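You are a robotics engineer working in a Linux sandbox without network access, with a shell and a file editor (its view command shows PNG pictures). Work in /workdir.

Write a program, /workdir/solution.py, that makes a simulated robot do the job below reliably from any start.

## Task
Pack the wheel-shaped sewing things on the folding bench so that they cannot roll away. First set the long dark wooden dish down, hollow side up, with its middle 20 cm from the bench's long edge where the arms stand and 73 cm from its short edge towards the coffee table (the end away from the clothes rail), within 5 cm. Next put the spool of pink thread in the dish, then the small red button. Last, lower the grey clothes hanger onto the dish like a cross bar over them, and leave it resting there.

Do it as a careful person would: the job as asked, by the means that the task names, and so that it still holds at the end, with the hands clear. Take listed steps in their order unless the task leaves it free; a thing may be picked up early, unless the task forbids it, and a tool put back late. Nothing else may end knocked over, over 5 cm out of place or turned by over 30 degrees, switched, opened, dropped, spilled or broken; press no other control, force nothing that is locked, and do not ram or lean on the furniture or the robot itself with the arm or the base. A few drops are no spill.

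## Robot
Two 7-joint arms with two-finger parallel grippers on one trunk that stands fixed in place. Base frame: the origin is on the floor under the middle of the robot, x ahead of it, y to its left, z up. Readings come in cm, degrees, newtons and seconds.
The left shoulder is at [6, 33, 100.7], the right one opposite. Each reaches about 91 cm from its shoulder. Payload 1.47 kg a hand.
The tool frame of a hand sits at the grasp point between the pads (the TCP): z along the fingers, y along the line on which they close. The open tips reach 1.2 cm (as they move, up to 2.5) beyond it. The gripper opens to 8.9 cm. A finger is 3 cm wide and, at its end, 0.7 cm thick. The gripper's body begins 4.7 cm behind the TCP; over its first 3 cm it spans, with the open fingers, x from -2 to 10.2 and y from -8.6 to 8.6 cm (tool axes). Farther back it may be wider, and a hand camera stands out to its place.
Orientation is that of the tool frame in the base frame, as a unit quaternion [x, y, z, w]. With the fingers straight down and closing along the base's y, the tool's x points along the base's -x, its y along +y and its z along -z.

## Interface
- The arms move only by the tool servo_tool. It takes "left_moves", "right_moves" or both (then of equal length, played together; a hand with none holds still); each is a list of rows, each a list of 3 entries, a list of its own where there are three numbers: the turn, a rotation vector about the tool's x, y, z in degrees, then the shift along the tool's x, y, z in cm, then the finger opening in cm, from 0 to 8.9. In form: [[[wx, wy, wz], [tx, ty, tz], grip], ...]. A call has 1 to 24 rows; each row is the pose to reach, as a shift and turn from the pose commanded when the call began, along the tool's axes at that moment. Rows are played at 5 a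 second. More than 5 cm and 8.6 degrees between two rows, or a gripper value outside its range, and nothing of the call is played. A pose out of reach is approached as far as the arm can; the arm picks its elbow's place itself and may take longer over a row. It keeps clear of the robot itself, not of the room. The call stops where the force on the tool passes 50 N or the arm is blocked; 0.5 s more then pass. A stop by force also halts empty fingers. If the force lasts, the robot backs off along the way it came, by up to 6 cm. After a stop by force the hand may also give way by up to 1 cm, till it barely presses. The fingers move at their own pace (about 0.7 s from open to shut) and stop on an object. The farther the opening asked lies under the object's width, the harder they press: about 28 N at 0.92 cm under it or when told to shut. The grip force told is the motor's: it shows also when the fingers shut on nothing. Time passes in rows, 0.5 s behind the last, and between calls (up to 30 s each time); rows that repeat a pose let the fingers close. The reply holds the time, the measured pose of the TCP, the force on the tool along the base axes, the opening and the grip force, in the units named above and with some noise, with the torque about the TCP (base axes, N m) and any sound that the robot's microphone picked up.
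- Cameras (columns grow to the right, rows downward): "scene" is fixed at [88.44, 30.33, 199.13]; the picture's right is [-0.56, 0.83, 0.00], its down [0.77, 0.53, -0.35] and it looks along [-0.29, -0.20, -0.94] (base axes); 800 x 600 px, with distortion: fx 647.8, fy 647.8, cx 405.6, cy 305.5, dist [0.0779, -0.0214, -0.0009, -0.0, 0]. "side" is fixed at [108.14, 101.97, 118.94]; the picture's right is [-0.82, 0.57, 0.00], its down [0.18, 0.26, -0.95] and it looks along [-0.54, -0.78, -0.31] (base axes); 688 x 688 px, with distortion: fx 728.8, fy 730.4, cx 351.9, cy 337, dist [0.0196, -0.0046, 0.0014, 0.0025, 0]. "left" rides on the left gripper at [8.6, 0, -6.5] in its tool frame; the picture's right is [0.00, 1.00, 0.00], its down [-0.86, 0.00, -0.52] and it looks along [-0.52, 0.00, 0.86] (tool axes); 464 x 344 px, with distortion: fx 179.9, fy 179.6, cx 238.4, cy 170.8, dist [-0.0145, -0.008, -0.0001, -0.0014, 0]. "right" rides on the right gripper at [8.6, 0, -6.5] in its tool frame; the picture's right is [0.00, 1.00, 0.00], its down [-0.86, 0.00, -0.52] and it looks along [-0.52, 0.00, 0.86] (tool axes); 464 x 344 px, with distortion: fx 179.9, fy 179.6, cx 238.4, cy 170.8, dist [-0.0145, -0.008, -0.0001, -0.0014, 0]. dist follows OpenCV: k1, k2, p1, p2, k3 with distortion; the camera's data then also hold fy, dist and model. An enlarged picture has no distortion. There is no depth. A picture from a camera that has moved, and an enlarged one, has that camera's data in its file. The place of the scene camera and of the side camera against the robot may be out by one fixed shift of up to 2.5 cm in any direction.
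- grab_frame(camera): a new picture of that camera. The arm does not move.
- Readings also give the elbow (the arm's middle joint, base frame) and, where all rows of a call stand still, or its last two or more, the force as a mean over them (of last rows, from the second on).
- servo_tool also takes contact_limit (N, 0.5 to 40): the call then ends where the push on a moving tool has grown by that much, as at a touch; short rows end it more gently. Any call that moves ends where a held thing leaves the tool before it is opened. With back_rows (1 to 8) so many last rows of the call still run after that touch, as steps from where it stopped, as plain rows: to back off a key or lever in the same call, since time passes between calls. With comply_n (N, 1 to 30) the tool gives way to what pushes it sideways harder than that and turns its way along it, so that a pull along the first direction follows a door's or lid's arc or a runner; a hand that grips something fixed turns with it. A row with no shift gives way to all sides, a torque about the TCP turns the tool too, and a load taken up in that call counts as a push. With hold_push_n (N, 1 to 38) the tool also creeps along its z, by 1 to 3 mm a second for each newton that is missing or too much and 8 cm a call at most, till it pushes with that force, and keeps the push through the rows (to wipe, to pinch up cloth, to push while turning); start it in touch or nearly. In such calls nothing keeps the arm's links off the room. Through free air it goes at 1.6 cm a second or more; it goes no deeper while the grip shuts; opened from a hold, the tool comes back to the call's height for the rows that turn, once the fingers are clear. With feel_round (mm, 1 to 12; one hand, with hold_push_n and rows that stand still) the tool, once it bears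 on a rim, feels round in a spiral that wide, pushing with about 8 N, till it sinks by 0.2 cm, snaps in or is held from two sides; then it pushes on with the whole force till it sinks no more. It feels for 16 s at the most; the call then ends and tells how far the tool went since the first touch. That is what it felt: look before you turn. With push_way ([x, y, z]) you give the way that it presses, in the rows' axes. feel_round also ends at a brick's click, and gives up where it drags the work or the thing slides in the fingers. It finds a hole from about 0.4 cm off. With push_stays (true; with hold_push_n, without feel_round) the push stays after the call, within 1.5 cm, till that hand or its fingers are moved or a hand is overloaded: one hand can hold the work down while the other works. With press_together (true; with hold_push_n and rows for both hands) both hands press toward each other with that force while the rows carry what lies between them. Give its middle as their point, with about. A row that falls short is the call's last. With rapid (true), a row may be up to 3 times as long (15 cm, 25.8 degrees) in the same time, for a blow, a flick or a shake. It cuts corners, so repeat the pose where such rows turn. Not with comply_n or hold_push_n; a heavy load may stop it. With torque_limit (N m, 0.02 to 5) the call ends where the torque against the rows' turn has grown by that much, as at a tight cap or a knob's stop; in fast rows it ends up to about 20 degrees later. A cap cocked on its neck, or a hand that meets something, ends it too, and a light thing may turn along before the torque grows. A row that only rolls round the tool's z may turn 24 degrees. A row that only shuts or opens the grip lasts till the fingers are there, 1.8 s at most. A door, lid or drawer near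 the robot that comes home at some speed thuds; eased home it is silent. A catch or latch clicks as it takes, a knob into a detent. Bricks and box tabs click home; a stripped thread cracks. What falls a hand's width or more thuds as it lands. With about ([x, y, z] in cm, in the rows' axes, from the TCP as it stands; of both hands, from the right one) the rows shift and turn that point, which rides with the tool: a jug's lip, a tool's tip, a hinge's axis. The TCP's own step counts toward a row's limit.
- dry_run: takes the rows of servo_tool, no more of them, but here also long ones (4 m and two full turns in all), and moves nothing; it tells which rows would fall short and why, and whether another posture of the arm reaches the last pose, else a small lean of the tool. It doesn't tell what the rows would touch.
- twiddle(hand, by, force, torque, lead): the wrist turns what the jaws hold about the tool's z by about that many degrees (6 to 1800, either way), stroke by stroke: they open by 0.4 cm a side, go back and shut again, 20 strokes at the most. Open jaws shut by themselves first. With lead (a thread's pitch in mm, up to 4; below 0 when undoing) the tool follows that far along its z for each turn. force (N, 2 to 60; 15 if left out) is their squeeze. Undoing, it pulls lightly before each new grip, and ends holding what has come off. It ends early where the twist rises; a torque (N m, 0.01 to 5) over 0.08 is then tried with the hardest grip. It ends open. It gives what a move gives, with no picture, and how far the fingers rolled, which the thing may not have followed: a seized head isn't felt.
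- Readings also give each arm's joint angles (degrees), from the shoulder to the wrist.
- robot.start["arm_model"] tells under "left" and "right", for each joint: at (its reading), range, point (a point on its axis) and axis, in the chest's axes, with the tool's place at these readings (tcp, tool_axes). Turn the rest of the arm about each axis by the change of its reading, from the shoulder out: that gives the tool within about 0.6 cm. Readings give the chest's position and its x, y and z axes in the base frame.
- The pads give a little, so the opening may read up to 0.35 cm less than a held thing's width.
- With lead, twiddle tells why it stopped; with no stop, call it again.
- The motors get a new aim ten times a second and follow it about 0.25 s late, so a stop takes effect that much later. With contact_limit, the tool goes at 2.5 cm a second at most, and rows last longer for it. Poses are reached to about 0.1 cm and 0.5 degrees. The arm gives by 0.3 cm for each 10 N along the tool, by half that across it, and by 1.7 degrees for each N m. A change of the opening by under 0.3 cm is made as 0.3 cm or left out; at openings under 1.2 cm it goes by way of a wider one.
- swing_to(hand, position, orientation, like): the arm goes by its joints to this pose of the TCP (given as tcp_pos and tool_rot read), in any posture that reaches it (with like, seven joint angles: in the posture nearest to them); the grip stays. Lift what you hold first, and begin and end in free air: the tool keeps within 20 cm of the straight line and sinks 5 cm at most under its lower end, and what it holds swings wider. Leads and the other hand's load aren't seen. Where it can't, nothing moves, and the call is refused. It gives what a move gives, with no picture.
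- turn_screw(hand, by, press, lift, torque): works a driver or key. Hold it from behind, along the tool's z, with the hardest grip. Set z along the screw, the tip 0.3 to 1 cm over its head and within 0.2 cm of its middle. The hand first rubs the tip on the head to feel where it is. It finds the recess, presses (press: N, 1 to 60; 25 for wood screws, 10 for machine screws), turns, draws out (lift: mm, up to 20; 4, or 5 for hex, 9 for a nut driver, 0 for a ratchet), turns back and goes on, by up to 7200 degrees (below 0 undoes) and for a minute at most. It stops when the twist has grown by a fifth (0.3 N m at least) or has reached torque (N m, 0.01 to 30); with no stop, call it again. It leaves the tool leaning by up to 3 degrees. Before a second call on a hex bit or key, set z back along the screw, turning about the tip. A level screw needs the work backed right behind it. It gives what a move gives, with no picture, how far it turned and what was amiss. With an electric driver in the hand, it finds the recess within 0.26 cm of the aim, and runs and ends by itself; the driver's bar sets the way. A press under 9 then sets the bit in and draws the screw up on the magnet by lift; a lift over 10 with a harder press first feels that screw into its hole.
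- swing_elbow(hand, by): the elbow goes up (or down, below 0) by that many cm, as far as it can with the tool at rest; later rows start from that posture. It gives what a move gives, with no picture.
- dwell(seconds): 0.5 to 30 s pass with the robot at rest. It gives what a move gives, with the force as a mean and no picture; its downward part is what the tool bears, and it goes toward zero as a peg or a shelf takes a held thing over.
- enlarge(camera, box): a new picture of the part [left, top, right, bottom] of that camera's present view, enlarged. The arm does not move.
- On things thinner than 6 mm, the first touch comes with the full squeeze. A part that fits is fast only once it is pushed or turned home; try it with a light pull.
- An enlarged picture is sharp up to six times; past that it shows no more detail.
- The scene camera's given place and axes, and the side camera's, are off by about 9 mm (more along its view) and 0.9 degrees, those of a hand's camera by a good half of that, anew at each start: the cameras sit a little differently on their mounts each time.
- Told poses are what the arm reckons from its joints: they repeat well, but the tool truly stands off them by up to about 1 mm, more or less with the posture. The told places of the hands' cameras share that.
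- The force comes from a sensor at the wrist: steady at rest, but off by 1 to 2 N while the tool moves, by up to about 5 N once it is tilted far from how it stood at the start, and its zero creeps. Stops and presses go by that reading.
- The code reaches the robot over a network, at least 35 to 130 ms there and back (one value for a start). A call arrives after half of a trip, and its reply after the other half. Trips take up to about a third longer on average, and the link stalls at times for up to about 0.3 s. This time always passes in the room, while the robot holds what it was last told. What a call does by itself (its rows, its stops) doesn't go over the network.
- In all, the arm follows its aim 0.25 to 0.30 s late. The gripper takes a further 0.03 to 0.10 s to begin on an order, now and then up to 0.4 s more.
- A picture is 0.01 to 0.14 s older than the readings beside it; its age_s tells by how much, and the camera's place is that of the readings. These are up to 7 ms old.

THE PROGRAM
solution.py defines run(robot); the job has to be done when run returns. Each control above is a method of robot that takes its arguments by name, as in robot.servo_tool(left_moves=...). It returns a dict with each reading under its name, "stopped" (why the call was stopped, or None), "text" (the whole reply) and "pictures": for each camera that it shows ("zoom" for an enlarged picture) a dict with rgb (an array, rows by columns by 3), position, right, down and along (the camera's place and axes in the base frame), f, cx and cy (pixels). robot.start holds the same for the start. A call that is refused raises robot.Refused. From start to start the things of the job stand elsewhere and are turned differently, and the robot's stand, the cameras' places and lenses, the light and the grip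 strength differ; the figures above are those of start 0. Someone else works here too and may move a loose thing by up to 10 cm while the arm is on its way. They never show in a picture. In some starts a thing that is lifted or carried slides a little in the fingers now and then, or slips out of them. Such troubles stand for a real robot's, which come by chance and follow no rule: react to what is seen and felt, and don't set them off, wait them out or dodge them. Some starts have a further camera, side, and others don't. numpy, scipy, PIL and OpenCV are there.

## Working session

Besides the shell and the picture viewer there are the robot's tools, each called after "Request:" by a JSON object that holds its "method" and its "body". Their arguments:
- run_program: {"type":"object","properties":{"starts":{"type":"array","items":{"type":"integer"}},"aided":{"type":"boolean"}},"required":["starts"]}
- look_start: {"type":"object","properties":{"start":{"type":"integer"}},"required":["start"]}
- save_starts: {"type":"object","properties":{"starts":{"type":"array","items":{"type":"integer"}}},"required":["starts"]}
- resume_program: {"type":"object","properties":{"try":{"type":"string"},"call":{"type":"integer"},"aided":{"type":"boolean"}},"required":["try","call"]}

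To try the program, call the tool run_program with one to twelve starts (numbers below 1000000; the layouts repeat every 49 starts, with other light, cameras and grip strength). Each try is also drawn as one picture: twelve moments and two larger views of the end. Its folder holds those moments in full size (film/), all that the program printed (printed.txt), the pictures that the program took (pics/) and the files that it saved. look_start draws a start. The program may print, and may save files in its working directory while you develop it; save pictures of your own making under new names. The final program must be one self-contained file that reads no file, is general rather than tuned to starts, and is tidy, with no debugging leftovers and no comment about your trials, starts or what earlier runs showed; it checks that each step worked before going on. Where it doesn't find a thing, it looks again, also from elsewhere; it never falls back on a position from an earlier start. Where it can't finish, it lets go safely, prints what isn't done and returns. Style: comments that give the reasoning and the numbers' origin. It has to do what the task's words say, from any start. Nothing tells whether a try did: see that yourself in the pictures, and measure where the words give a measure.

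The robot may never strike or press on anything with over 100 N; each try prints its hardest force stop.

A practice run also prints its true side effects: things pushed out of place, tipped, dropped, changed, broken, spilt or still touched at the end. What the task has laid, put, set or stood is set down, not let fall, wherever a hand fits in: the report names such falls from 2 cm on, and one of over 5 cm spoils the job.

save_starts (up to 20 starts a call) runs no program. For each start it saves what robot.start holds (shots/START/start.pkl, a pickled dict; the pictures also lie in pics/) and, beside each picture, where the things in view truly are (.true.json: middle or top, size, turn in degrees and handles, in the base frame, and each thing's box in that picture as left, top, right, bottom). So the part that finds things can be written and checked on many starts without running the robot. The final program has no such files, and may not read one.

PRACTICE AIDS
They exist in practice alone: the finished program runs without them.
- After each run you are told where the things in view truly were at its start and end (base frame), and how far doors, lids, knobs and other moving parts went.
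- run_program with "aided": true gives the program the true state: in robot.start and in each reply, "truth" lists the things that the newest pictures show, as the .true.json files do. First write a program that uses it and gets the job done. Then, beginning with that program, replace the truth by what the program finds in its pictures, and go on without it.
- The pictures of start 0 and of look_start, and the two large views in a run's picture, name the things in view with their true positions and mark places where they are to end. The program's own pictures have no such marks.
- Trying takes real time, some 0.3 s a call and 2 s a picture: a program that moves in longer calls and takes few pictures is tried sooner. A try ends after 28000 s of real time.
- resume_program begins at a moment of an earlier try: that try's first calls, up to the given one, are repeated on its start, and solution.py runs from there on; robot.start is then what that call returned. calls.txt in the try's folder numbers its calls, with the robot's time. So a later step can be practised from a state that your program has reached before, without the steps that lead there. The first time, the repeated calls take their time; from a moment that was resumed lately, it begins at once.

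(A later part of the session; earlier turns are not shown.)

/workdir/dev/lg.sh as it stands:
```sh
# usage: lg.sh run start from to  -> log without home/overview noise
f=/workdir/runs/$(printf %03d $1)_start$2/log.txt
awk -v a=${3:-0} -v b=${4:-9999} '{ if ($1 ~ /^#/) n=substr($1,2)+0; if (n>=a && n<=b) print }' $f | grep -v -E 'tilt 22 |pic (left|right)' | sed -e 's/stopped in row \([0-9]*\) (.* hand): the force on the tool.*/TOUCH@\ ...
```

```bash
cd /workdir && sh dev/lg.sh 20 69 18 125 | grep -v -E "snap|hanger \[|button \[" | cut -c1-200
```

```text
FOUND (1.2s)
  dish [69.69, 25.59, 76.08] yaw 93.8 | err [0.29, -0.11] z 80.6 yaw -86.0 tilt 0
  spool [74.62, -10.22, 78.23] yaw 0.0 sc 1.71 | err [0.22, 0.08] z 78.1 yaw 137.0 tilt 0
PLAN (0.6s) spool right cost 5 from [74.21, -10.33, 79.53] yaw 15 tilt 10 to [75.59, -19.11, 79.53] yaw 15 tilt 10 on False
   #20 t42.5 swing right [73.27, -10.75, 96.07] yaw 15 tilt 10 F[0.1, 0.3, 0.7] w8.88 q[18, 43, 0, 58, -1, 68, 4] 
   #21 t45.7 servo right [74.23, -10.24, 85.54] yaw 15 tilt 10 F[0.1, 0.4, 0.5] w4.65 q[18, 50, 1, 65, -1, 56, 4] 
  CHECK spool [74.39, -10.19, 78.23] yaw 0.0 sc 0.71 | err [-0.01, 0.11] z 78.1 yaw 137.0 tilt 0
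   #23 t47.4 servo right [73.91, -10.24, 85.56] yaw 15 tilt 10 F[0.2, 0.0, 0.6] w4.65 q[18, 49, 1, 66, -1, 55, 4] 
   #24 t52.2 servo right [74.03, -10.32, 79.5] yaw 15 tilt 10 F[0.1, 0.2, 0.6] w4.65 q[18, 54, 0, 68, -1, 48, 5] 
   #25 t53.9 servo right [74.03, -10.32, 79.52] yaw 15 tilt 10 F[0.1, 0.0, 0.7] w2.72 q[18, 54, 0, 68, -1, 48, 5] 
   #26 t55.6 servo right [74.01, -10.33, 80.48] yaw 15 tilt 10 F[0.2, 0.0, 0.6] w2.72 q[18, 53, 0, 68, -1, 49, 4] held [0.14, 0.07, 1.43] tilt 0 
   #27 t57.8 servo right [75.64, -19.15, 80.56] yaw 15 tilt 10 F[0.0, 0.0, 0.2] w2.72 q[10, 51, 1, 71, 0, 48, -4] held [0.04, 0.07, 2.4] tilt 0 
   #28 t59.2 servo right [75.64, -19.15, 80.56] yaw 15 tilt 10 F[-0.1, -0.2, 0.6] w2.72 q[10, 51, 1, 71, 0, 48, -4] held [0.04, 0.07, 2.4] tilt 0 
   #29 t60.2 servo right [75.66, -19.14, 80.56] yaw 15 tilt 10 F[0.1, 0.2, 0.7] w2.72 q[10, 51, 1, 71, 0, 48, -4] held [0.02, 0.07, 2.4] tilt 0 TOUCH@2
   #30 t61.7 servo right [75.66, -19.14, 80.56] yaw 15 tilt 10 F[-0.2, 0.2, 0.4] w4.59 q[10, 51, 1, 71, 0, 48, -4] 
   #31 t63.9 servo right [75.65, -19.12, 86.61] yaw 15 tilt 10 F[0.3, 0.2, 0.8] w4.59 q[10, 47, 1, 68, 0, 55, -4] 
   #32 t65.9 servo right [75.63, -19.07, 96.0] yaw 15 tilt 10 F[-0.4, -0.1, 0.5] w4.59 q[10, 44, 1, 57, 0, 69, -3] 
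   #33 t67.3 servo right [75.64, -19.07, 96.02] yaw 15 tilt 10 F[-0.3, -0.4, 0.6] w8.88 q[10, 44, 1, 57, 0, 69, -3] 
FOUND (1.3s)
  dish [69.65, 25.56, 76.08] yaw 93.8 | err [0.25, -0.14] z 80.6 yaw -86.0 tilt 0
  spool [76.26, -19.02, 78.23] yaw 0.0 sc 1.45 | err [0.16, 0.08] z 78.1 yaw 132.0 tilt 0
PLAN (0.4s) dish left cost 14 from [64.06, 25.18, 79.88] yaw 94 tilt 60 to [66.65, 7.5, 79.88] yaw 90 tilt 60 on True
   #40 t79.3 swing left [63.59, 25.68, 99.65] yaw 0 tilt 25 F[-0.2, 0.0, -1.0] w8.85 q[0, 4, 8, 116, -7, 35, 13] 
  CHECK dish [69.72, 25.05, 76.08] yaw 94.3 | err [0.32, -0.65] z 80.6 yaw -86.0 tilt 0
   #42 t82.4 swing left [59.8, 24.28, 96.11] yaw 94 tilt 60 F[0.2, 0.3, -1.8] w8.85 q[25, 8, 0, 144, 44, -37, 68] 
   #43 t85.0 servo left [59.91, 24.26, 82.37] yaw 94 tilt 60 F[0.1, 0.2, -1.8] w2.72 q[19, 35, 2, 142, 26, -58, 87] 
  CHECK dish [69.55, 25.51, 76.08] yaw 94.0 | err [0.15, -0.19] z 80.6 yaw -86.0 tilt 0
   #47 t91.5 servo left [59.82, 24.32, 82.39] yaw 94 tilt 60 F[0.2, 0.2, -1.7] w2.72 q[19, 35, 2, 142, 26, -58, 87] 
   #48 t95.5 servo left [64.2, 24.64, 79.86] yaw 94 tilt 60 F[0.1, 0.4, -1.8] w2.72 q[17, 42, 1, 132, 24, -54, 87] 
      ~~ wooden dish [69.4, 25.7, 80.6] yaw -86.0 tilt 0 -> [69.9, 25.7, 81.0] yaw -87.0 tilt 4
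   #49 t97.0 servo left [64.36, 24.7, 80.2] yaw 95 tilt 61 F[1.6, 1.2, 1.3] w0.92 q[17, 42, 1, 132, 24, -56, 87] 
   #50 t99.6 servo left [64.19, 24.64, 83.31] yaw 94 tilt 72 F[0.0, 0.5, -5.0] w0.92 q[18, 46, 0, 132, 23, -69, 88] held [0.43, 3.1, 5.05] tilt 2 
   #51 t102.6 servo left [66.87, 7.54, 83.78] yaw 90 tilt 73 F[0.3, 0.5, -5.1] w0.92 q[34, 53, 4, 109, 42, -61, 75] held [0.44, 3.12, 5.04] tilt 1 
   #52 t105.2 servo left [66.91, 7.56, 83.74] yaw 91 tilt 61 F[0.3, 0.2, -4.7] w0.92 q[34, 46, 6, 109, 53, -46, 65] held [0.48, 3.11, 5.01] tilt 12 
   #53 t108.2 servo left [66.84, 7.55, 80.33] yaw 90 tilt 61 F[-0.6, 0.8, -1.3] w0.87 q[33, 51, 6, 108, 49, -49, 69] held [0.39, 3.36, 4.73] tilt 6 
      ~~ wooden dish [72.6, 8.0, 81.0] yaw -93.0 tilt 6 -> [72.1, 8.1, 80.6] yaw -93.0 tilt 0
   #54 t109.4 servo left [66.86, 7.54, 80.24] yaw 91 tilt 61 F[0.1, 0.3, -1.7] w2.63 q[33, 51, 6, 108, 50, -48, 68] 
      ~~ wooden dish [72.1, 8.1, 80.6] yaw -93.0 tilt 0 -> [71.7, 8.1, 80.6] yaw -93.0 tilt 0
   #55 t111.5 servo left [62.51, 7.49, 82.67] yaw 91 tilt 61 F[0.2, 0.3, -1.9] w2.63 q[34, 44, 8, 118, 52, -52, 69] 
   #56 t113.8 servo left [62.51, 7.54, 96.09] yaw 91 tilt 61 F[0.2, 0.3, -1.9] w2.63 q[38, 25, 7, 116, 73, -42, 45] 
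   #57 t115.2 servo left [62.51, 7.53, 96.07] yaw 91 tilt 61 F[0.1, 0.2, -1.9] w8.88 q[38, 25, 7, 116, 73, -42, 45] 
FOUND (1.2s)
  dish [71.84, 8.05, 76.08] yaw 86.4 | err [0.14, -0.05] z 80.6 yaw -93.0 tilt 0
  spool [76.26, -18.99, 78.23] yaw 0.0 sc 1.44 | err [0.16, 0.11] z 78.1 yaw 132.0 tilt 0
PLAN (0.2s) spool right cost 15 from [75.84, -19.71, 79.67] yaw 60 tilt 20 to [71.22, 7.5, 81.82] yaw 41 tilt 20 on True
   #64 t127.5 swing right [75.8, -19.71, 96.07] yaw 60 tilt 20 F[-0.1, 0.1, 0.3] w8.88 q[5, 42, 2, 63, 17, 64, -60] 
   #65 t129.9 servo right [75.89, -19.66, 85.66] yaw 60 tilt 20 F[-0.1, 0.5, 0.6] w4.56 q[5, 46, 3, 73, 18, 50, -64] 
  CHECK spool [76.12, -18.87, 78.23] yaw 0.0 sc 0.75 | err [0.02, 0.23] z 78.1 yaw 132.0 tilt 0
   #67 t131.6 servo right [75.76, -19.66, 85.68] yaw 60 tilt 20 F[0.0, -0.1, 0.7] w4.56 q[5, 46, 3, 73, 18, 50, -64] 
   #68 t136.4 servo right [75.61, -19.56, 79.69] yaw 60 tilt 20 F[-0.1, 0.0, 0.5] w4.56 q[5, 51, 4, 75, 19, 44, -65] 
   #69 t137.8 servo right [75.62, -19.56, 79.71] yaw 60 tilt 20 F[0.1, -0.1, 0.8] w2.72 q[5, 51, 4, 75, 19, 44, -65] 
   #70 t140.5 servo right [75.67, -19.57, 85.7] yaw 60 tilt 20 F[-0.2, 0.0, 0.7] w2.72 q[4, 46, 4, 73, 17, 51, -63] held [0.08, 0.01, 1.73] tilt 0 
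   #71 t144.6 servo right [79.21, -2.28, 86.62] yaw 47 tilt 20 F[-0.2, 0.0, 0.4] w2.72 q[21, 73, -2, 24, 12, 65, -30] held [0.09, 0.03, 1.76] tilt 0 
   #72 t146.2 servo right [79.22, -2.26, 86.2] yaw 47 tilt 20 F[-0.1, 0.0, 0.5] w2.72 q[21, 76, -2, 19, 12, 67, -30] held [0.14, -0.03, 1.76] tilt 0 
   #73 t150.2 servo right [75.68, -19.6, 85.62] yaw 60 tilt 20 F[-0.5, 0.0, 0.7] w2.72 q[2, 46, 7, 73, 14, 50, -61] held [0.17, 0.06, 1.68] tilt 0 
   #74 t151.6 servo right [75.62, -19.55, 85.57] yaw 60 tilt 20 F[-0.3, 0.0, 0.0] w2.72 q[2, 46, 7, 74, 14, 50, -61] held [0.09, 0.05, 1.7] tilt 0 
   #75 t157.0 servo right [75.62, -19.53, 80.88] yaw 60 tilt 20 F[-0.2, 0.0, 0.3] w2.72 q[2, 50, 8, 75, 14, 44, -63] held [0.07, 0.06, 1.71] tilt 0 
   #76 t159.2 servo right [75.65, -19.6, 79.71] yaw 59 tilt 20 F[0.0, 0.0, 0.9] w2.72 q[2, 51, 8, 75, 15, 43, -63] held [0.06, 0.05, 1.63] tilt 0 TOUCH@8
   #77 t160.5 servo right [75.66, -19.6, 79.71] yaw 59 tilt 20 F[0.1, 0.0, 0.6] w4.59 q[2, 51, 8, 75, 15, 43, -63] 
   #78 t162.7 servo right [75.62, -19.58, 85.72] yaw 59 tilt 20 F[-0.1, -0.1, 0.5] w4.59 q[2, 46, 7, 74, 14, 49, -61] 
   #79 t164.7 servo right [75.59, -19.65, 96.06] yaw 59 tilt 20 F[-0.1, -0.3, 0.7] w4.59 q[2, 41, 7, 65, 12, 63, -57] 
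Looking again: the right hand did not get there (fell short).
   #80 t166.1 servo right [75.6, -19.64, 96.08] yaw 59 tilt 20 F[-0.1, 0.0, 0.4] w8.88 q[2, 41, 7, 65, 12, 63, -57] 
FOUND (1.2s)
  dish [71.84, 8.05, 76.08] yaw 86.4 | err [0.14, -0.05] z 80.6 yaw -93.0 tilt 0
  spool [76.17, -18.96, 78.23] yaw 0.0 sc 1.44 | err [0.17, 0.14] z 78.1 yaw 131.0 tilt 0
PLAN (0.3s) spool right cost 28 from [76.17, -19.99, 79.71] yaw 90 tilt 25 to [71.07, 7.37, 81.86] yaw 41 tilt 25 on True
   #87 t176.0 swing right [73.23, -20.58, 96.12] yaw 90 tilt 25 F[-0.2, 0.1, 1.0] w8.88 q[1, 45, 3, 56, 23, 79, -92] 
   #88 t178.4 servo right [76.15, -19.92, 85.72] yaw 90 tilt 25 F[0.1, -0.3, 0.3] w4.65 q[1, 58, 4, 50, 23, 71, -94] 
  CHECK spool [75.96, -18.83, 78.23] yaw 0.0 sc 0.75 | err [-0.04, 0.27] z 78.1 yaw 131.0 tilt 0
   #90 t180.2 servo right [76.03, -19.96, 85.67] yaw 90 tilt 25 F[-0.4, 0.2, 0.5] w4.65 q[1, 59, 4, 49, 23, 73, -94] 
   #91 t184.8 servo right [75.95, -19.81, 79.71] yaw 90 tilt 25 F[0.3, -0.3, 0.2] w4.59 q[1, 61, 5, 54, 23, 65, -97] 
   #92 t186.6 servo right [75.95, -19.81, 79.7] yaw 90 tilt 25 F[-0.1, 0.1, 1.0] w2.72 q[1, 61, 5, 54, 23, 65, -97] 
   #93 t189.1 servo right [75.92, -19.8, 85.25] yaw 90 tilt 25 F[-0.3, 0.1, 0.4] w2.72 q[1, 58, 5, 52, 22, 70, -94] held [0.07, -0.02, 1.74] tilt 0 
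   #94 t192.3 servo right [79.68, 0.13, 85.61] yaw 53 tilt 25 F[-0.1, 0.5, 0.3] w2.72 q[22, 77, -3, 21, 18, 62, -38] held [0.01, 0.07, 1.78] tilt 0 
   #95 t193.7 servo right [79.67, 0.1, 85.65] yaw 53 tilt 25 F[-0.3, 0.3, 0.7] w2.72 q[21, 75, -2, 24, 17, 60, -38] held [0.07, 0.06, 1.74] tilt 0 
   #96 t197.3 servo right [76.03, -19.8, 85.21] yaw 90 tilt 25 F[-0.4, 0.2, 0.5] w2.72 q[0, 58, 8, 51, 20, 70, -93] held [0.09, -0.03, 1.71] tilt 0 
   #97 t198.7 servo right [75.93, -19.8, 85.22] yaw 90 tilt 25 F[-0.5, 0.0, 0.5] w2.72 q[0, 58, 8, 52, 20, 70, -93] held [0.08, -0.03, 1.72] tilt 0 
   #98 t204.1 servo right [75.91, -19.89, 80.51] yaw 90 tilt 24 F[-0.5, 0.0, 0.2] w2.72 q[0, 61, 8, 54, 20, 65, -95] held [0.05, -0.01, 1.79] tilt 0 
   #99 t206.1 servo right [76.01, -19.81, 79.7] yaw 90 tilt 25 F[-0.4, 0.3, 0.5] w2.72 q[0, 62, 8, 53, 20, 65, -96] held [0.1, -0.0, 1.7] tilt 0 TOUCH@7
   #100 t207.5 servo right [76.01, -19.81, 79.71] yaw 90 tilt 25 F[-0.6, 0.0, 0.7] w4.59 q[0, 62, 8, 53, 20, 65, -96] 
   #101 t210.5 servo right [75.98, -19.8, 85.69] yaw 90 tilt 25 F[-0.1, -0.1, 0.3] w4.59 q[-1, 58, 8, 51, 19, 71, -93] 
   #102 t212.5 servo right [73.03, -20.24, 96.07] yaw 90 tilt 25 F[-0.3, -0.1, 0.5] w4.59 q[-2, 45, 9, 57, 19, 78, -90] 
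Looking again: the right hand did not get there (fell short).
   #103 t213.9 servo right [73.01, -20.25, 96.02] yaw 90 tilt 25 F[0.3, -0.1, 0.3] w8.88 q[-2, 45, 9, 57, 19, 78, -90] 
FOUND (1.2s)
  dish [71.84, 8.06, 76.08] yaw 86.5 | err [0.14, -0.04] z 80.6 yaw -93.0 tilt 0
  spool [76.15, -18.95, 78.23] yaw 0.0 sc 1.44 | err [0.15, 0.05] z 78.1 yaw 132.0 tilt 0
PLAN (0.2s) spool right cost 35 from [75.73, -19.67, 79.67] yaw 60 tilt 20 to [71.22, 7.51, 81.82] yaw 41 tilt 20 on True
   #110 t225.9 swing right [75.7, -19.76, 96.22] yaw 60 tilt 20 F[-0.3, 0.2, 0.5] w8.88 q[5, 41, 2, 64, 16, 64, -60] 
   #111 t229.1 servo right [75.75, -19.53, 85.5] yaw 60 tilt 20 F[0.0, -0.1, 0.5] w4.65 q[4, 46, 4, 73, 18, 50, -64] 
  CHECK spool [76.0, -18.83, 78.23] yaw 0.0 sc 0.74 | err [-0.0, 0.17] z 78.1 yaw 132.0 tilt 0
   #113 t230.8 servo right [75.53, -19.62, 85.65] yaw 60 tilt 20 F[-0.2, -0.4, 0.6] w4.65 q[4, 46, 4, 73, 18, 51, -63] 
   #114 t235.4 servo right [75.6, -19.55, 79.7] yaw 59 tilt 20 F[-0.3, -0.1, 0.7] w4.65 q[4, 51, 4, 75, 18, 44, -64] 
   #115 t237.2 servo right [75.58, -19.53, 79.67] yaw 60 tilt 20 F[0.0, -0.1, 0.4] w2.72 q[4, 50, 4, 75, 18, 44, -65] 
   #116 t239.8 servo right [75.64, -19.57, 85.74] yaw 60 tilt 20 F[0.2, 0.0, -0.3] w1.85 q[4, 45, 4, 74, 17, 50, -62] held [4.55, 0.31, 10.49] tilt 89 stopped in row 10 (right hand): the held thing le
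Looking again: the thing has left the fingers.
      ~~ thread spool [79.9, -13.0, 77.4] yaw 147.0 tilt 89 -> [79.7, -13.5, 77.4] yaw 147.0 tilt 90
   #117 t241.8 servo right [75.64, -19.56, 90.8] yaw 60 tilt 20 F[0.1, 0.0, 0.5] w1.85 q[4, 42, 4, 70, 16, 56, -60] 
   #118 t243.5 servo right [75.67, -19.59, 95.99] yaw 60 tilt 20 F[-0.3, -0.2, 0.8] w1.85 q[4, 41, 4, 64, 15, 63, -58] 
   #119 t245.1 servo right [75.68, -19.58, 96.02] yaw 60 tilt 20 F[-0.2, -0.1, 0.8] w8.85 q[4, 41, 4, 64, 15, 63, -58] 
FOUND (1.3s)
  dish [71.86, 8.03, 76.08] yaw 86.4 | err [0.16, -0.07] z 80.6 yaw -93.0 tilt 0
  spool [79.83, -13.49, 77.48] yaw -127.6 LYING sc 1.59 | err [0.13, 0.01] z 77.4 yaw 147.0 tilt 90
PLAN (0.4s) dish left cost 13 from [66.27, 8.38, 79.88] yaw 86 tilt 60 to [64.65, 22.5, 79.88] yaw 90 tilt 60 on False
```

```bash
cd /workdir && for s in 62 67; do grep -B4 -A14 "Looking again: the thing has left" runs/020_start$s/log.txt | grep -v -E "tilt 22 |pic " | cut -c1-200; grep "button \[" runs/020_start$s/log.txt | tail -2; done
```

```text
   #104 t188.1 servo right [66.16, 1.05, 78.45] yaw -0 tilt 0 F[0.1, 0.6, 0.6] w3.67 q[29, 57, 1, 60, -1, 62, 30] 
   #105 t189.4 servo right [66.18, 1.02, 78.52] yaw -0 tilt 0 F[-0.2, 0.5, 0.8] w2.2 q[29, 57, 1, 60, -1, 62, 30] 
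   #106 t191.3 servo right [66.19, 1.01, 80.47] yaw -0 tilt 0 F[0.4, 0.4, 0.4] w2.2 q[29, 56, 1, 60, -1, 64, 30] held [-0.1, 0.02, 2.37] tilt 0 
   #107 t195.2 servo right [77.07, 0.81, 83.73] yaw 48 tilt 30 F[-0.3, 0.4, 0.4] w1.19 q[12, 58, 19, 64, -3, 33, -27] held [0.71, -2.48, 5.87] tilt 118 stopped in row 18 (right hand): the held thing l
Looking again: the thing has left the fingers.
   #108 t197.2 servo right [77.07, 0.81, 88.71] yaw 48 tilt 30 F[-0.1, 0.5, 0.0] w1.19 q[12, 54, 19, 63, -3, 38, -26] 
   #109 t198.9 servo right [77.01, 0.87, 96.1] yaw 48 tilt 30 F[-0.1, 0.4, 0.2] w1.19 q[13, 51, 19, 56, -3, 48, -25] 
   #110 t200.5 servo right [77.02, 0.88, 96.12] yaw 48 tilt 30 F[0.0, 0.4, 0.1] w8.89 q[13, 51, 19, 56, -3, 48, -25] 
    snap 102 met 0.86 shift [0.71, 0.05]
    snap 108 met 1.00 shift [0.27, 0.04]
FOUND (1.4s)
  dish [77.65, 6.77, 76.08] yaw 93.1 | err [0.15, 0.07] z 80.6 yaw -87.0 tilt 0
  spool [77.75, 6.78, 80.33] yaw 0.0 ON sc 1.72 | err [0.25, 0.18] z 80.3 yaw 144.0 tilt 4
  button [77.82, 4.99, 78.43] yaw 0.0 ON sc 0.68 | err [0.22, -0.11] z 79.0 yaw -44.0 tilt 118
  button [77.82, 4.99, 78.43] yaw 0.0 ON sc 0.60 | err [0.22, -0.11] z 79.0 yaw -44.0 tilt 118
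   #128 t250.3 servo left [56.39, 0.98, 78.46] yaw 0 tilt 0 F[0.3, 0.1, 0.2] w3.67 q[32, 37, 1, 96, 0, 46, 33] 
   #129 t251.8 servo left [56.37, 0.94, 78.55] yaw 0 tilt 0 F[0.5, 0.0, 0.6] w2.16 q[32, 37, 1, 96, 0, 47, 33] 
   #130 t253.7 servo left [56.37, 0.95, 80.51] yaw 0 tilt 0 F[0.3, 0.0, -0.2] w2.16 q[32, 35, 1, 96, 0, 49, 33] held [-0.27, 0.03, 2.41] tilt 0 
   #131 t258.1 servo left [63.99, 2.13, 84.78] yaw -65 tilt 0 F[0.1, 0.0, 0.0] w1.2 q[20, 45, 12, 72, -9, 64, -32] held [-0.49, -4.57, 6.26] tilt 11 stopped in row 19 (left hand): the held thing left 
Looking again: the thing has left the fingers.
   #132 t260.1 servo left [64.0, 2.13, 89.76] yaw -65 tilt 0 F[0.2, 0.1, -0.2] w1.2 q[20, 42, 12, 68, -9, 70, -33] 
   #133 t261.9 servo left [63.97, 2.11, 96.1] yaw -65 tilt 0 F[0.3, 0.0, -0.2] w1.2 q[21, 41, 13, 60, -8, 80, -33] 
   #134 t263.6 servo left [63.99, 2.16, 96.1] yaw -65 tilt 0 F[0.3, 0.1, -0.2] w8.88 q[21, 41, 13, 60, -8, 80, -33] 
    snap 102 met 0.99 shift [0.22, 0.88]
    snap 108 met 0.96 shift [0.22, 0.06]
FOUND (1.7s)
  dish [67.44, 7.79, 76.07] yaw 87.9 | err [0.04, 0.19] z 80.6 yaw 88.0 tilt 0
  spool [67.56, 8.02, 80.32] yaw 0.0 ON sc 1.73 | err [0.16, 0.52] z 80.3 yaw 74.0 tilt 2
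  button [67.81, 4.48, 78.56] yaw 0.0 ON sc 1.08 | err [-0.09, -0.02] z 78.5 yaw -135.0 tilt 11
  button [67.85, 4.67, 78.54] yaw 0.0 ON sc 1.16 | err [-0.05, 0.17] z 78.5 yaw -135.0 tilt 11
```

```bash
cd /workdir && wc -l src/*.py && cat src/e_job.py
```

```text
  219 src/a_geometry.py
  347 src/b_vision.py
  253 src/c_things.py
  165 src/d_hand.py
  514 src/e_job.py
 1498 total
# ------------------------------------------------------------------ the job

# One move: the hand, its grip, the thing's pose where it is taken and where it is left, and
# whether that is on the dish.
Plan = namedtuple("Plan", "cost hand grip source target on_dish")

# Places along the dish, from its middle toward its left end. The spool stands on the
# flattest spot and the button a finger's room from it; the hanger's bar lies beyond the
# button, so that its 13 cm triangle spans both and its weight bears between bar and hook.
SPOOL_AT, BUTTON_AT, BAR_AT = 0.0, -5.2, -8.5

# The TCP's height over the bench for swings: the dish's 9.3 cm, the fingertips' 2.5 cm,
# the 5 cm that a swing may sink, and a margin.
SWING_HEIGHT = 20.0

# Seven moves do the job where all is in each other's way; the rest is for setbacks.
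ROUNDS = 24


class Job:
    def __init__(self, robot):
        self.link = Link(robot)
        self.left, self.right = self.hands = Hand(self.link, "left"), Hand(self.link, "right")
        self.dish, self.spool, self.button, self.hanger = self.things = Dish(), Spool(), Button(), Hanger()
        self.wheels = self.spool, self.button
        self.bench = self.goal = self.hanger_place = None
        self.failed = []      # tool poses at which a move came to nothing
        self.to_park = set()  # what proved out of reach beside the dish and has not been moved since

    def other(self, hand):
        return self.right if hand is self.left else self.left

    # ---- looking

    def lookout(self, hand, y, x=60.0, z=120.0, tilt=22.0):
        """A camera place over the bench. At this tilt the fingers hide only the floor before it."""
        axes = pointing_down(0, tilt)
        camera = (hand.first_view.tool.inverse() @ hand.first_view.told).p
        return hand.within_reach(Pose(np.array([x, y, z]) - axes @ camera, axes))

    def home(self, hand):
        """Wide open before its own shoulder, out of the other arm's way."""
        if hand.width < FULL_OPEN - 0.2:
            hand.fingers(FULL_OPEN)
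        hand.swing(self.lookout(hand, hand.shoulder[1] + 5 * hand.sign))

    def look_from(self, hand, *place):
        hand.swing(self.lookout(hand, *place))
        view = hand.look()
        self.home(hand)
        return view

    def overview(self):
        """Three pictures from above: from each side and from the middle."""
        for hand in self.hands:
            self.home(hand)
        return [self.left.look(), self.right.look(), self.look_from(self.right, 0.0)]

    def more_views(self, views):
        """The views, and then ever more: from farther out, from low before the bench, from the ends."""
        yield views
        for place in ((12.0, 72.0, 112.0, 15.0), (15.0, 42.0, 106.0, 55.0), (58.0, 55.0, 115.0, 25.0)):
            views += [self.look_from(hand, hand.sign * place[0], *place[1:]) for hand in self.hands]
            yield views

    def survey(self):
        """Set up the cameras, then measure the bench by eye and its height by touch."""
        views = self.overview()
        for hand, own in ((self.left, views[:1]), (self.right, views[1:])):
            own = own + [hand.first_view]
            hand.wood = wood_colour(own)
            hand.mount = camera_mount(own, hand.wood)
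            for view in own:
                view.develop(hand.mount, hand.wood)
        for _ in self.more_views(views):
            self.bench = Bench(views, bench_height(views + [hand.first_view for hand in self.hands]))
            if self.bench.plain:
                break
        else:
            raise DeadEnd("the bench's edges are nowhere plain to see")
        self.find_all(views)
        self.hanger_place = self.hanger.pose
        self.bench = Bench(views, self.touch_bench())
        self.goal = self.bench.frame @ level((FROM_LONG_EDGE, FROM_SHORT_EDGE, 0), 90)

    def touch_bench(self):
        obstacles = np.concatenate([thing.points() for thing in self.things])
        boxes = hand_boxes(3.0)
        for point in self.bare_spots(np.array([self.bench.frame.p[0] + 10, -10, 0])):
            for hand in self.hands:
                tool = Pose(point + tip_reach(3.0) * UP, pointing_down(heading(point - hand.shoulder), 0))
                if hand.strain(tool) < 5 and min(hand_gap(tool.shifted(z * UP), boxes, obstacles) for z in (0, 5)) > 4:
                    hand.swing(self.aloft(hand, tool))
                    hand.opening = 3.0
                    hand.follow([tool.shifted(5 * UP)])
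                    hand.feel(tool.shifted(-4 * UP), force=3.0)
                    height = hand.pose.p[2] - tip_reach(hand.width)
                    self.withdraw(hand, 6 * UP)
                    if abs(height - self.bench.height) > 3.5:
                        raise Setback("touch and pictures disagree on the bench's height")
                    return height
        raise Setback("there is no bare spot to touch the bench")

    def views_for(self, thing, views):
        """The thread is near the button in colour, so the spool is blanked out while that is sought."""
        return [view.without([self.spool.points()]) for view in views] if thing is self.button else views

    def find_all(self, views):
        more = self.more_views(views)
        next(more)
        for thing in self.things:
            while not thing.find(self.views_for(thing, views), self.bench, self.dish):
                if next(more, None):
                    continue
                if isinstance(thing, Wheel) and thing.may_be_hidden(self.bench, self.dish):
                    break
                raise DeadEnd(f"the {thing.name} is nowhere to be seen")
        self.bench.note_bare_wood(views)

    def bare_spots(self, near):
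        """Bare places with room for the fingers, the nearest first; those by an edge come later."""
        points = CHART.points(self.bench.height)[::4, ::4][self.bench.room[::4, ::4] > 4.0]
        cost = np.linalg.norm((points - near)[:, :2], axis=1) + 2 * np.maximum(0, 9 - self.bench.margin(points))
        return points[np.argsort(cost)]

    # ---- planning a move

    def aloft(self, hand, tool):
        return hand.within_reach(Pose(np.r_[tool.p[:2], max(tool.p[2], self.bench.height + SWING_HEIGHT)], tool.R))

    def surroundings(self, thing, on_dish=False, poses=None):
        """The other things' points: those to keep off altogether, and those it rests on.

        `poses` puts some of them where they are going to be, or leaves them out with None.
        """
        poses = {other: other.pose for other in self.things if other is not thing} | (poses or {})
        clouds = {other: other.points(pose) for other, pose in poses.items() if pose}
        under = clouds.pop(self.dish) if on_dish else np.empty((0, 3))
        return np.concatenate([np.empty((0, 3)), *clouds.values()]), under

    def pose_cost(self, hand, thing, grip, pose, surroundings):
        """What speaks against holding the thing at a pose, coming from above; infinite if it can't be."""
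        tool = pose @ grip.tool
        waiting = tool.shifted(thing.way_back(tool))
        cost = max(hand.strain(tool), hand.strain(waiting))
        if cost == np.inf:
            return cost
        boxes = hand_boxes(grip.opening)
        if tool(corners(boxes[-1]))[:, 2].min() < self.bench.height + 2.5:  # the camera, over cloth
            return np.inf
        loose, under = (points[np.linalg.norm(points - tool.p, axis=1) < 20] for points in surroundings)
        aloft = self.aloft(hand, waiting)
        path = [tool, tool.shifted((waiting.p - tool.p) / 2), waiting, waiting.shifted((aloft.p - waiting.p) / 3)]
        gap = min(min(hand_gap(at, boxes, loose) for at in path), hand_gap(tool, boxes[2:], under))
        if gap < 0.3:
            return np.inf
        tried = sum(np.all(np.less(tool.apart(failed), (2, 25))) for failed in self.failed)
        return cost + 10 * max(0, 2.5 - gap) + 80 * max(0, 0.9 - gap) + 20 * tried

    def grip_cost(self, thing, grip, pose):
        """A fingertip that comes down on laundry would pinch that up too."""
        tip = (pose @ grip.tool)(tip_reach(grip.width) * UP)
        on_laundry = thing.thin and self.bench.is_covered(tip) and not self.dish.covers(tip, -2)
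        return grip.cost + 60 * on_laundry

    def plan(self, thing, targets=None, on_dish=False, source=None, poses=None):
        """The easiest way to take a thing and leave it in one of the (cost, pose) targets, or None."""
        at_source = self.surroundings(thing, thing.on_dish and not source, poses)
        at_target = self.surroundings(thing, on_dish, poses)
        best = Plan(np.inf, None, None, None, None, on_dish)
        for grip in sorted(thing.grips(), key=lambda grip: grip.cost):
            for hand in self.hands:
                if grip.cost >= best.cost:
                    break
                takes = [(self.pose_cost(hand, thing, grip, pose, at_source), pose)
                         for pose in thing.twins(source or thing.pose)]
                cost, taken = min(takes, key=lambda entry: entry[0])
                cost += self.grip_cost(thing, grip, taken)
                if targets is None and cost < best.cost:
                    best = Plan(cost, hand, grip, taken, None, on_dish)
                for extra, target in targets or []:
                    # Past 150 degrees the short way round may lead through the last joint's stop.
                    if cost + extra < best.cost and (angle := taken.apart(target)[1]) < 150:
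                        total = cost + extra + 0.05 * angle + self.pose_cost(hand, thing, grip, target, at_target)
                        if total < best.cost:
                            best = Plan(total, hand, grip, taken, target, on_dish)
        return best if best.hand else None

    def bench_plan(self, thing, pose, poses=None):
        return self.plan(thing, [(0, twin) for twin in thing.twins(pose)], poses=poses)

    def packing_plan(self, thing, source=None, poses=None):
        """Into or onto the dish, with the dish where it is or where `poses` has it."""
        dish = (poses or {}).get(self.dish, self.dish.pose)
        return self.plan(thing, self.places_in_dish(thing, dish), True, source, poses)

    def places_in_dish(self, thing, dish):
        """Poses for a thing in or on the dish, each with what speaks against it."""
        dish = self.dish.leftward(dish)
        spool, button = dish.inverse()([self.spool.pose.p, self.button.pose.p])[:, 0]
        if thing is self.hanger:
            # Crosswise, its bar on both rims and its hook on the rising floor, which leaves it level.
            way = 1 if spool > button - 1.5 else -1
            bar = np.clip(spool - way * SPOOL_AT, -2.5, 2.5) + way * BAR_AT
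            return [(0, dish @ level((bar, 0, dish_inside(bar, 7.0) + ROD_RADIUS), -90 * way))]
        along = SPOOL_AT
        if thing is self.button:
            spool = spool if self.spool.on_dish else SPOOL_AT
            along = spool + BUTTON_AT * (1 if spool > -2 else -1) * (1.15 if self.spool.lying else 1)
        rest = dish @ thing.resting(along * X, dish_inside(along, 1.0), thing.lying)
        places = [(0, twin) for twin in thing.twins(rest)]
        if thing is self.button:
            # It may be put down aslant, a little higher, where the arm needs that to reach.
            places += [(0.7 * tilt, twin.shifted(0.015 * tilt * UP) @ Pose(R=turn(-tilt * Y)))
                       for tilt in (10, 20, 30) for _, twin in places]
        return places

    def route(self, thing, grip, stops, poses=None):
        """Tool poses that take a thing from stop to stop, and by how much to lift each.

        The lifts are as low as what lies in between allows, so that a slip is a short fall.
        """
        obstacles, held = self.surroundings(thing, poses=poses)[0], thing.carried(grip.tool)
        tree, boxes, load = cKDTree(obstacles), hand_boxes(grip.width), held.inverse()(thing.cloud)
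        stops = [stop @ held for stop in stops]
        tools = stops[:1]
        for start, end in zip(stops, stops[1:]):
            distance, angle = start.apart(end)
            count = int(max(distance / 1.5, angle / 4)) + 1
            tools += [start.toward(end, (i + 1) / count) for i in range(count)]

        def blocked(tool):
            near = tree.query(tool(load), distance_upper_bound=thing.margin)[0].min() < np.inf
            return near or hand_gap(tool, boxes, obstacles[tree.query_ball_point(tool.p, 20)]) < 1.5

        lifts = np.array([next((lift + 0.5 for lift in np.arange(14, thing.lift, -0.5) if blocked(tool.shifted(lift * UP))),
                               thing.lift) for tool in tools])
        steps = np.arange(len(tools))
        steps_apart = np.maximum(abs(steps - steps[:, None]) - 1, 0)
        return tools, (lifts - steps_apart).max(1)  # rise ahead of time, by 1 cm a step

    def lowest_route(self, thing, grip, start, plan):
        """Straight, or for spool and button by way of the middle of the dish's rim, where that is lowest."""
        start = Pose(np.r_[start.p[:2], plan.source.p[2]], start.R)
        ways = [[start, plan.target]]
        if isinstance(thing, Wheel) and plan.on_dish:
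            side = np.sign(self.dish.pose.inverse()(start.p)[1]) * self.dish.pose.R[:, 1]
            ways.append([start, Pose(np.r_[(plan.target.p + 10 * side)[:2], start.p[2]], plan.target.R), plan.target])
        routes = [[tool.shifted(lift * UP) for tool, lift in zip(*self.route(thing, grip, stops))] for stops in ways]
        return min(routes, key=lambda route: max(tool.p[2] for tool in route) + 0.1 * len(route))

    # ---- clearing the way

    def clear_of_dish(self, points, dish):
        """The least distance, seen from above, from points to the dish at a pose."""
        return cKDTree(self.dish.points(dish)[:, :2]).query(np.atleast_2d(points)[:, :2])[0].min()

    def dish_plan(self, stuck, poses=None):
        """To its place; or, to free stuck wheels, leftward along the bare strip of the bench."""
        places = [self.goal]
        if stuck:
            places = (self.goal @ Pose((along, 2, 0)) for along in range(15, 55, 5))
            places = (pose for pose in places if self.clear_of_dish([wheel.pose.p for wheel in stuck], pose) > 7)
        return next(filter(None, (self.bench_plan(self.dish, pose, poses) for pose in places)), None)

    def in_the_way(self, wheel, pose, stuck=(), slack=12.0):
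        """Whether spool or button, at this pose, is hard to pack or hinders the dish's next move.

        A wheel is left where it is with some `slack`, but is put only where none is needed.
        """
        other = self.button if wheel is self.spool else self.spool
        stays, room = self.dish_placed() and not stuck, 4.0 - slack / 10
        then = {self.dish: self.dish.pose if stays else self.goal, other: None}
        if self.clear_of_dish(pose.p, then[self.dish]) < room:
            return True
        take = self.plan(wheel, source=pose, poses=then)
        if not take or take.cost > 15 + 2 * slack or not self.packing_plan(wheel, pose, then):
            return True
        free = None if stays else self.dish_plan(stuck, {other: None, wheel: None})
        if not free:
            return False
        now = {other: None, wheel: pose}
        plan = self.bench_plan(self.dish, free.target, now)
        return (not plan or plan.cost > free.cost + 1 + slack or self.clear_of_dish(pose.p, free.target) < room
                or self.route(self.dish, plan.grip, [plan.source, plan.target], now)[1].max() > 4 + slack / 12)

    def is_stuck(self, wheel):
        """Whether it lies so near the dish that the fingers cannot get at it."""
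        if wheel.hidden or wheel.on_dish or self.clear_of_dish(wheel.pose.p, self.dish.pose) > 8:
            return wheel.hidden
        other = self.button if wheel is self.spool else self.spool
        now, freed = self.plan(wheel, poses={other: None}), self.plan(wheel, poses={other: None, self.dish: None})
        # A dish that is at its place is not moved again just to spare a tight grip.
        return freed is not None and (not now or now.cost > freed.cost + 45 * (1 + self.dish_placed()))

    def parking_plan(self, thing, stuck=()):
        """For a wheel or the hanger, to a place on the bench where it is out of the way; or None."""
        if not self.plan(thing):
            return None
        if thing is self.hanger:
            # Where it lay at first, or nearer the robot, where the arm has more reach to spare.
            places = (self.hanger_place.shifted(-nearer * self.bench.frame.R[:, 0]) for nearer in (0, 2, 4))
            places = (pose for pose in places if pose.apart(thing.pose)[0] > 1.5 and self.packing_plan(thing, pose))
        else:
            others = cKDTree(self.surroundings(thing)[0][:, :2])
            places = (thing.resting(point, self.bench.height, thing.lying, heading(self.goal.R[:, 0]))
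                      for point in self.bare_spots(thing.pose.p)[:400] if others.query(point[:2])[0] > 4.5)
            places = (pose for pose in places if not self.in_the_way(thing, pose, stuck, slack=0))
        return next(filter(None, (self.bench_plan(thing, pose) for pose in places)), None)

    # ---- moving things

    def withdraw(self, hand, by):
        hand.follow([hand.pose.shifted(by)], pace=1.5)
        hand.follow([self.aloft(hand, hand.pose)])

    def transfer(self, thing, plan):
        try:
            plan = self.approach(thing, plan)
            self.take(thing, plan)
            self.to_park.discard(thing)
            self.put(thing, plan)
        except Setback:
            self.failed.append(plan.source @ plan.grip.tool)
            if plan.hand.holding:
                self.put(thing, plan._replace(target=plan.source, on_dish=False))
            raise

    def approach(self, thing, plan):
        """Go to wait just before the thing, and see that it lies where the plan has it."""
        hand, other = plan.hand, self.other(plan.hand)
        self.home(other)
        if thing is self.dish:
            hand.swing(self.lookout(hand, thing.pose.p[1], thing.pose.p[0] - 1, self.bench.height + 33, 25))
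            plan = self.check(thing, plan, [hand.look()])
        tool = plan.source @ plan.grip.tool
        waiting = tool.shifted(thing.way_back(tool))
        hand.swing(self.aloft(hand, waiting))
        hand.opening = plan.grip.opening
        hand.follow([waiting], pace=2.0)
        if thing is self.dish:
            # From this low the dish's rim is dark on dark, so the other hand looks from above.
            self.check(thing, plan, [self.look_from(other, thing.pose.p[1] + 32 * other.sign)])
            return plan
        # A raised hanger has no known height, which takes a second view.
        views = [hand.look()] + ([other.look()] if thing is self.hanger and thing.raised else [])
        return self.check(thing, plan, views)

    def check(self, thing, plan, views):
        """The plan for where the thing shows now; a setback unless that is near where it was."""
        lying = thing.lying
        if not thing.look_closer(self.views_for(thing, views), self.bench, self.dish):
            raise Setback(f"the {thing.name} is no longer where it was")
        if isinstance(thing, Wheel) and not thing.lying:
            source = Pose(thing.pose.p, plan.source.R)
        else:
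            source = min(thing.twins(thing.pose), key=lambda twin: twin.apart(plan.source)[1])
        moved, angle = (source @ plan.grip.tool).apart(plan.source @ plan.grip.tool)
        if moved > 2 or angle > (25 if lying else 10) or lying != thing.lying:
            raise Setback(f"the {thing.name} has been moved")
        return plan._replace(source=source)

    def take(self, thing, plan):
        hand, grip = plan.hand, plan.grip
        tool = plan.source @ grip.tool
        hand.follow([tool.shifted(thing.way_back(tool))], pace=1.0)
        try:
            if thing.thin:
                # Down until the fingertips touch what it lies on, then just off that again.
                if hand.feel(tool.shifted(-1.0 * UP), force=2.5) > 2.0:
                    raise Setback(f"the fingers met something over the {thing.name}")
                hand.follow([hand.pose.shifted(0.05 * UP)])
            elif hand.feel(tool) > 0.8:
                raise Setback(f"the fingers met something beside the {thing.name}")
            hand.fingers(grip.width - 1.0)  # 0.92 cm under its width gives the full squeeze
            if not -0.4 < hand.width - grip.width < 0.6:
                raise Setback(f"the fingers did not close on the {thing.name}")
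        except Setback:
            hand.fingers(grip.opening)
            self.withdraw(hand, thing.way_back(tool))
            raise
        hand.load = grip._replace(tool=plan.source.inverse() @ hand.pose, width=min(hand.width, grip.width))

    def put(self, thing, plan):
        hand, target = plan.hand, plan.target
        start = hand.pose @ hand.load.tool.inverse()
        if thing is self.hanger and start.p[2] < self.bench.height + 1:
            start = self.draw_out(hand, start)
        route = self.lowest_route(thing, hand.load, start, plan)
        hand.follow(route[:1], pace=1.0)
        hand.follow(route[1:], pace=2.0)
        if plan.on_dish:
            target = self.aim(thing, hand, target)
        tool = target @ hand.load.tool
        above = Pose(np.r_[tool.p[:2], max(hand.pose.p[2], tool.p[2] + thing.lift)], tool.R)
        hand.follow([above], pace=1.0)
        if thing is self.dish:
            early = hand.feel(tool, force=12.0)  # enough to rock it down onto both ends of its skids
        else:
            early = hand.feel(tool.shifted(-1.5 * UP), force=1.5, pace=0.2) - 1.5
        if early > thing.slide:
            hand.follow([above], pace=1.0)
            raise Setback(f"the {thing.name} met something on the way down")
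        opening, hand.load = hand.load.opening, None
        hand.fingers(opening - 0.5 * thing.thin)
        self.withdraw(hand, thing.way_back(hand.pose))

    def draw_out(self, hand, hanger):
        """Draw the hanger out from under the dish's overhang, the shortest way that keeps it on the bench."""
        points = self.hanger.points(hanger)
        for shift in (distance * way for distance in range(16) for way in CIRCLE[::2]):
            if self.clear_of_dish(points + shift, self.dish.pose) > 2 and self.bench.margin(hanger(HANGER_MIDDLE) + shift) > 4:
                if shift.any():
                    hand.follow([hand.pose.shifted(0.7 * UP), hand.pose.shifted(0.7 * UP + shift)], pace=1.0)
                return hanger.shifted(shift)
        return hanger

    def aim(self, thing, hand, target):
        """Over the dish, see where exactly it is and how the hanger sits in the fingers."""
        views, before = [hand.look(), self.other(hand).look()], self.dish.pose
        dish, met = self.dish.refine(views, before)
        if met < 0.4 or dish.apart(before)[0] > 2.5:
            raise Setback("the dish is no longer where it was")
        if thing is self.hanger:
            held, met = thing.refine(views, hand.pose @ hand.load.tool.inverse(), free=True)
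            if met > 0.45:
                hand.load = hand.load._replace(tool=held.inverse() @ hand.pose)
        return dish @ before.inverse() @ target

    def let_go(self):
        """Set down whatever is still held, right below, and raise both hands."""
        for hand in self.hands if self.bench else []:
            try:
                tilted = angle_between(hand.pose.R[:, 2], -UP) > 40
                if hand.holding:
                    opening, hand.load = hand.load.opening, None
                    hand.feel(Pose(np.r_[hand.pose.p[:2], self.bench.height + 2], hand.pose.R), force=5.0)
                    hand.fingers(opening)
                hand.load = None
                if hand.pose.p[2] < self.bench.height + SWING_HEIGHT - 1:
                    self.withdraw(hand, -5 * hand.pose.R[:, 2] if tilted else 5 * UP)
            except Setback as setback:
                print(f"While letting go: {setback}.")

    # ---- deciding

    def dish_placed(self):
        """While it is empty, half the tolerance is asked; later all but the cameras' error."""
        limit = TOLERANCE - 0.8 if self.spool.on_dish else TOLERANCE / 2
        return np.linalg.norm((self.dish.pose.p - self.goal.p)[:2]) < limit

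    def hanger_rests(self):
        """Across the dish and clear of the bench, with spool and button under its span."""
        pose = self.hanger.pose
        under = pose.inverse()([self.spool.pose.p, self.button.pose.p])
        return (self.hanger.on_dish and self.dish.covers(pose(HANGER_MIDDLE), 2)
                and abs(pose.R[:, 0] @ self.dish.pose.R[:, 0]) < 0.5
                and self.hanger.points()[:, 2].min() > self.bench.height + 1.5
                and np.all((under[:, 1] > -1) & (under[:, 1] < 15)))

    def still_to_place(self):
        """The things that are not where the task wants them, in the task's order."""
        if not self.goal:
            return list(self.things)
        placed = self.dish_placed(), self.spool.on_dish, self.button.on_dish, self.hanger_rests()
        return [thing for thing, is_placed in zip(self.things, placed) if not is_placed]

    def next_move(self):
        """The thing to move next, and how."""
        stuck = [wheel for wheel in self.wheels if self.is_stuck(wheel)]
        free = [wheel for wheel in self.wheels if wheel not in stuck]
        self.to_park.update(stuck if self.dish_placed() else [])
        # Any other stuck wheel comes free as the dish goes to its place.
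        stuck = [wheel for wheel in stuck
                 if wheel in self.to_park or not wheel.hidden and self.in_the_way(wheel, wheel.pose)]
        thing = self.dish if stuck else self.still_to_place()[0]
        # What got onto the dish before its turn comes off again, the topmost first.
        for later in self.things[:self.things.index(thing):-1]:
            if later.on_dish:
                return later, self.parking_plan(later, stuck)
        if thing is not self.dish:
            return thing, self.packing_plan(thing) or self.parking_plan(thing)
        for wheel in free:
            if wheel in self.to_park or self.in_the_way(wheel, wheel.pose, stuck):
                if plan := self.parking_plan(wheel, stuck):
                    return wheel, plan
        return thing, self.dish_plan(stuck)

    def work(self):
        for _ in range(ROUNDS):
            try:
                if not self.goal:
                    self.survey()
                self.find_all(self.overview())
                if not self.still_to_place():
                    return
                thing, plan = self.next_move()
                if not plan:
                    raise DeadEnd(f"there is no way to move the {thing.name}")
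                self.transfer(thing, plan)
            except Setback as setback:
                print(f"Looking again: {setback}.")
                self.let_go()
        raise DeadEnd("there were too many setbacks")


def run(robot):
    job = Job(robot)
    try:
        job.work()
        print("Done: the dish is at its place with spool and button in it and the hanger across.")
    except DeadEnd as reason:
        job.let_go()
        print(f"Stopped, for {reason}. Not in place:", ", ".join(thing.name for thing in job.still_to_place()))
```

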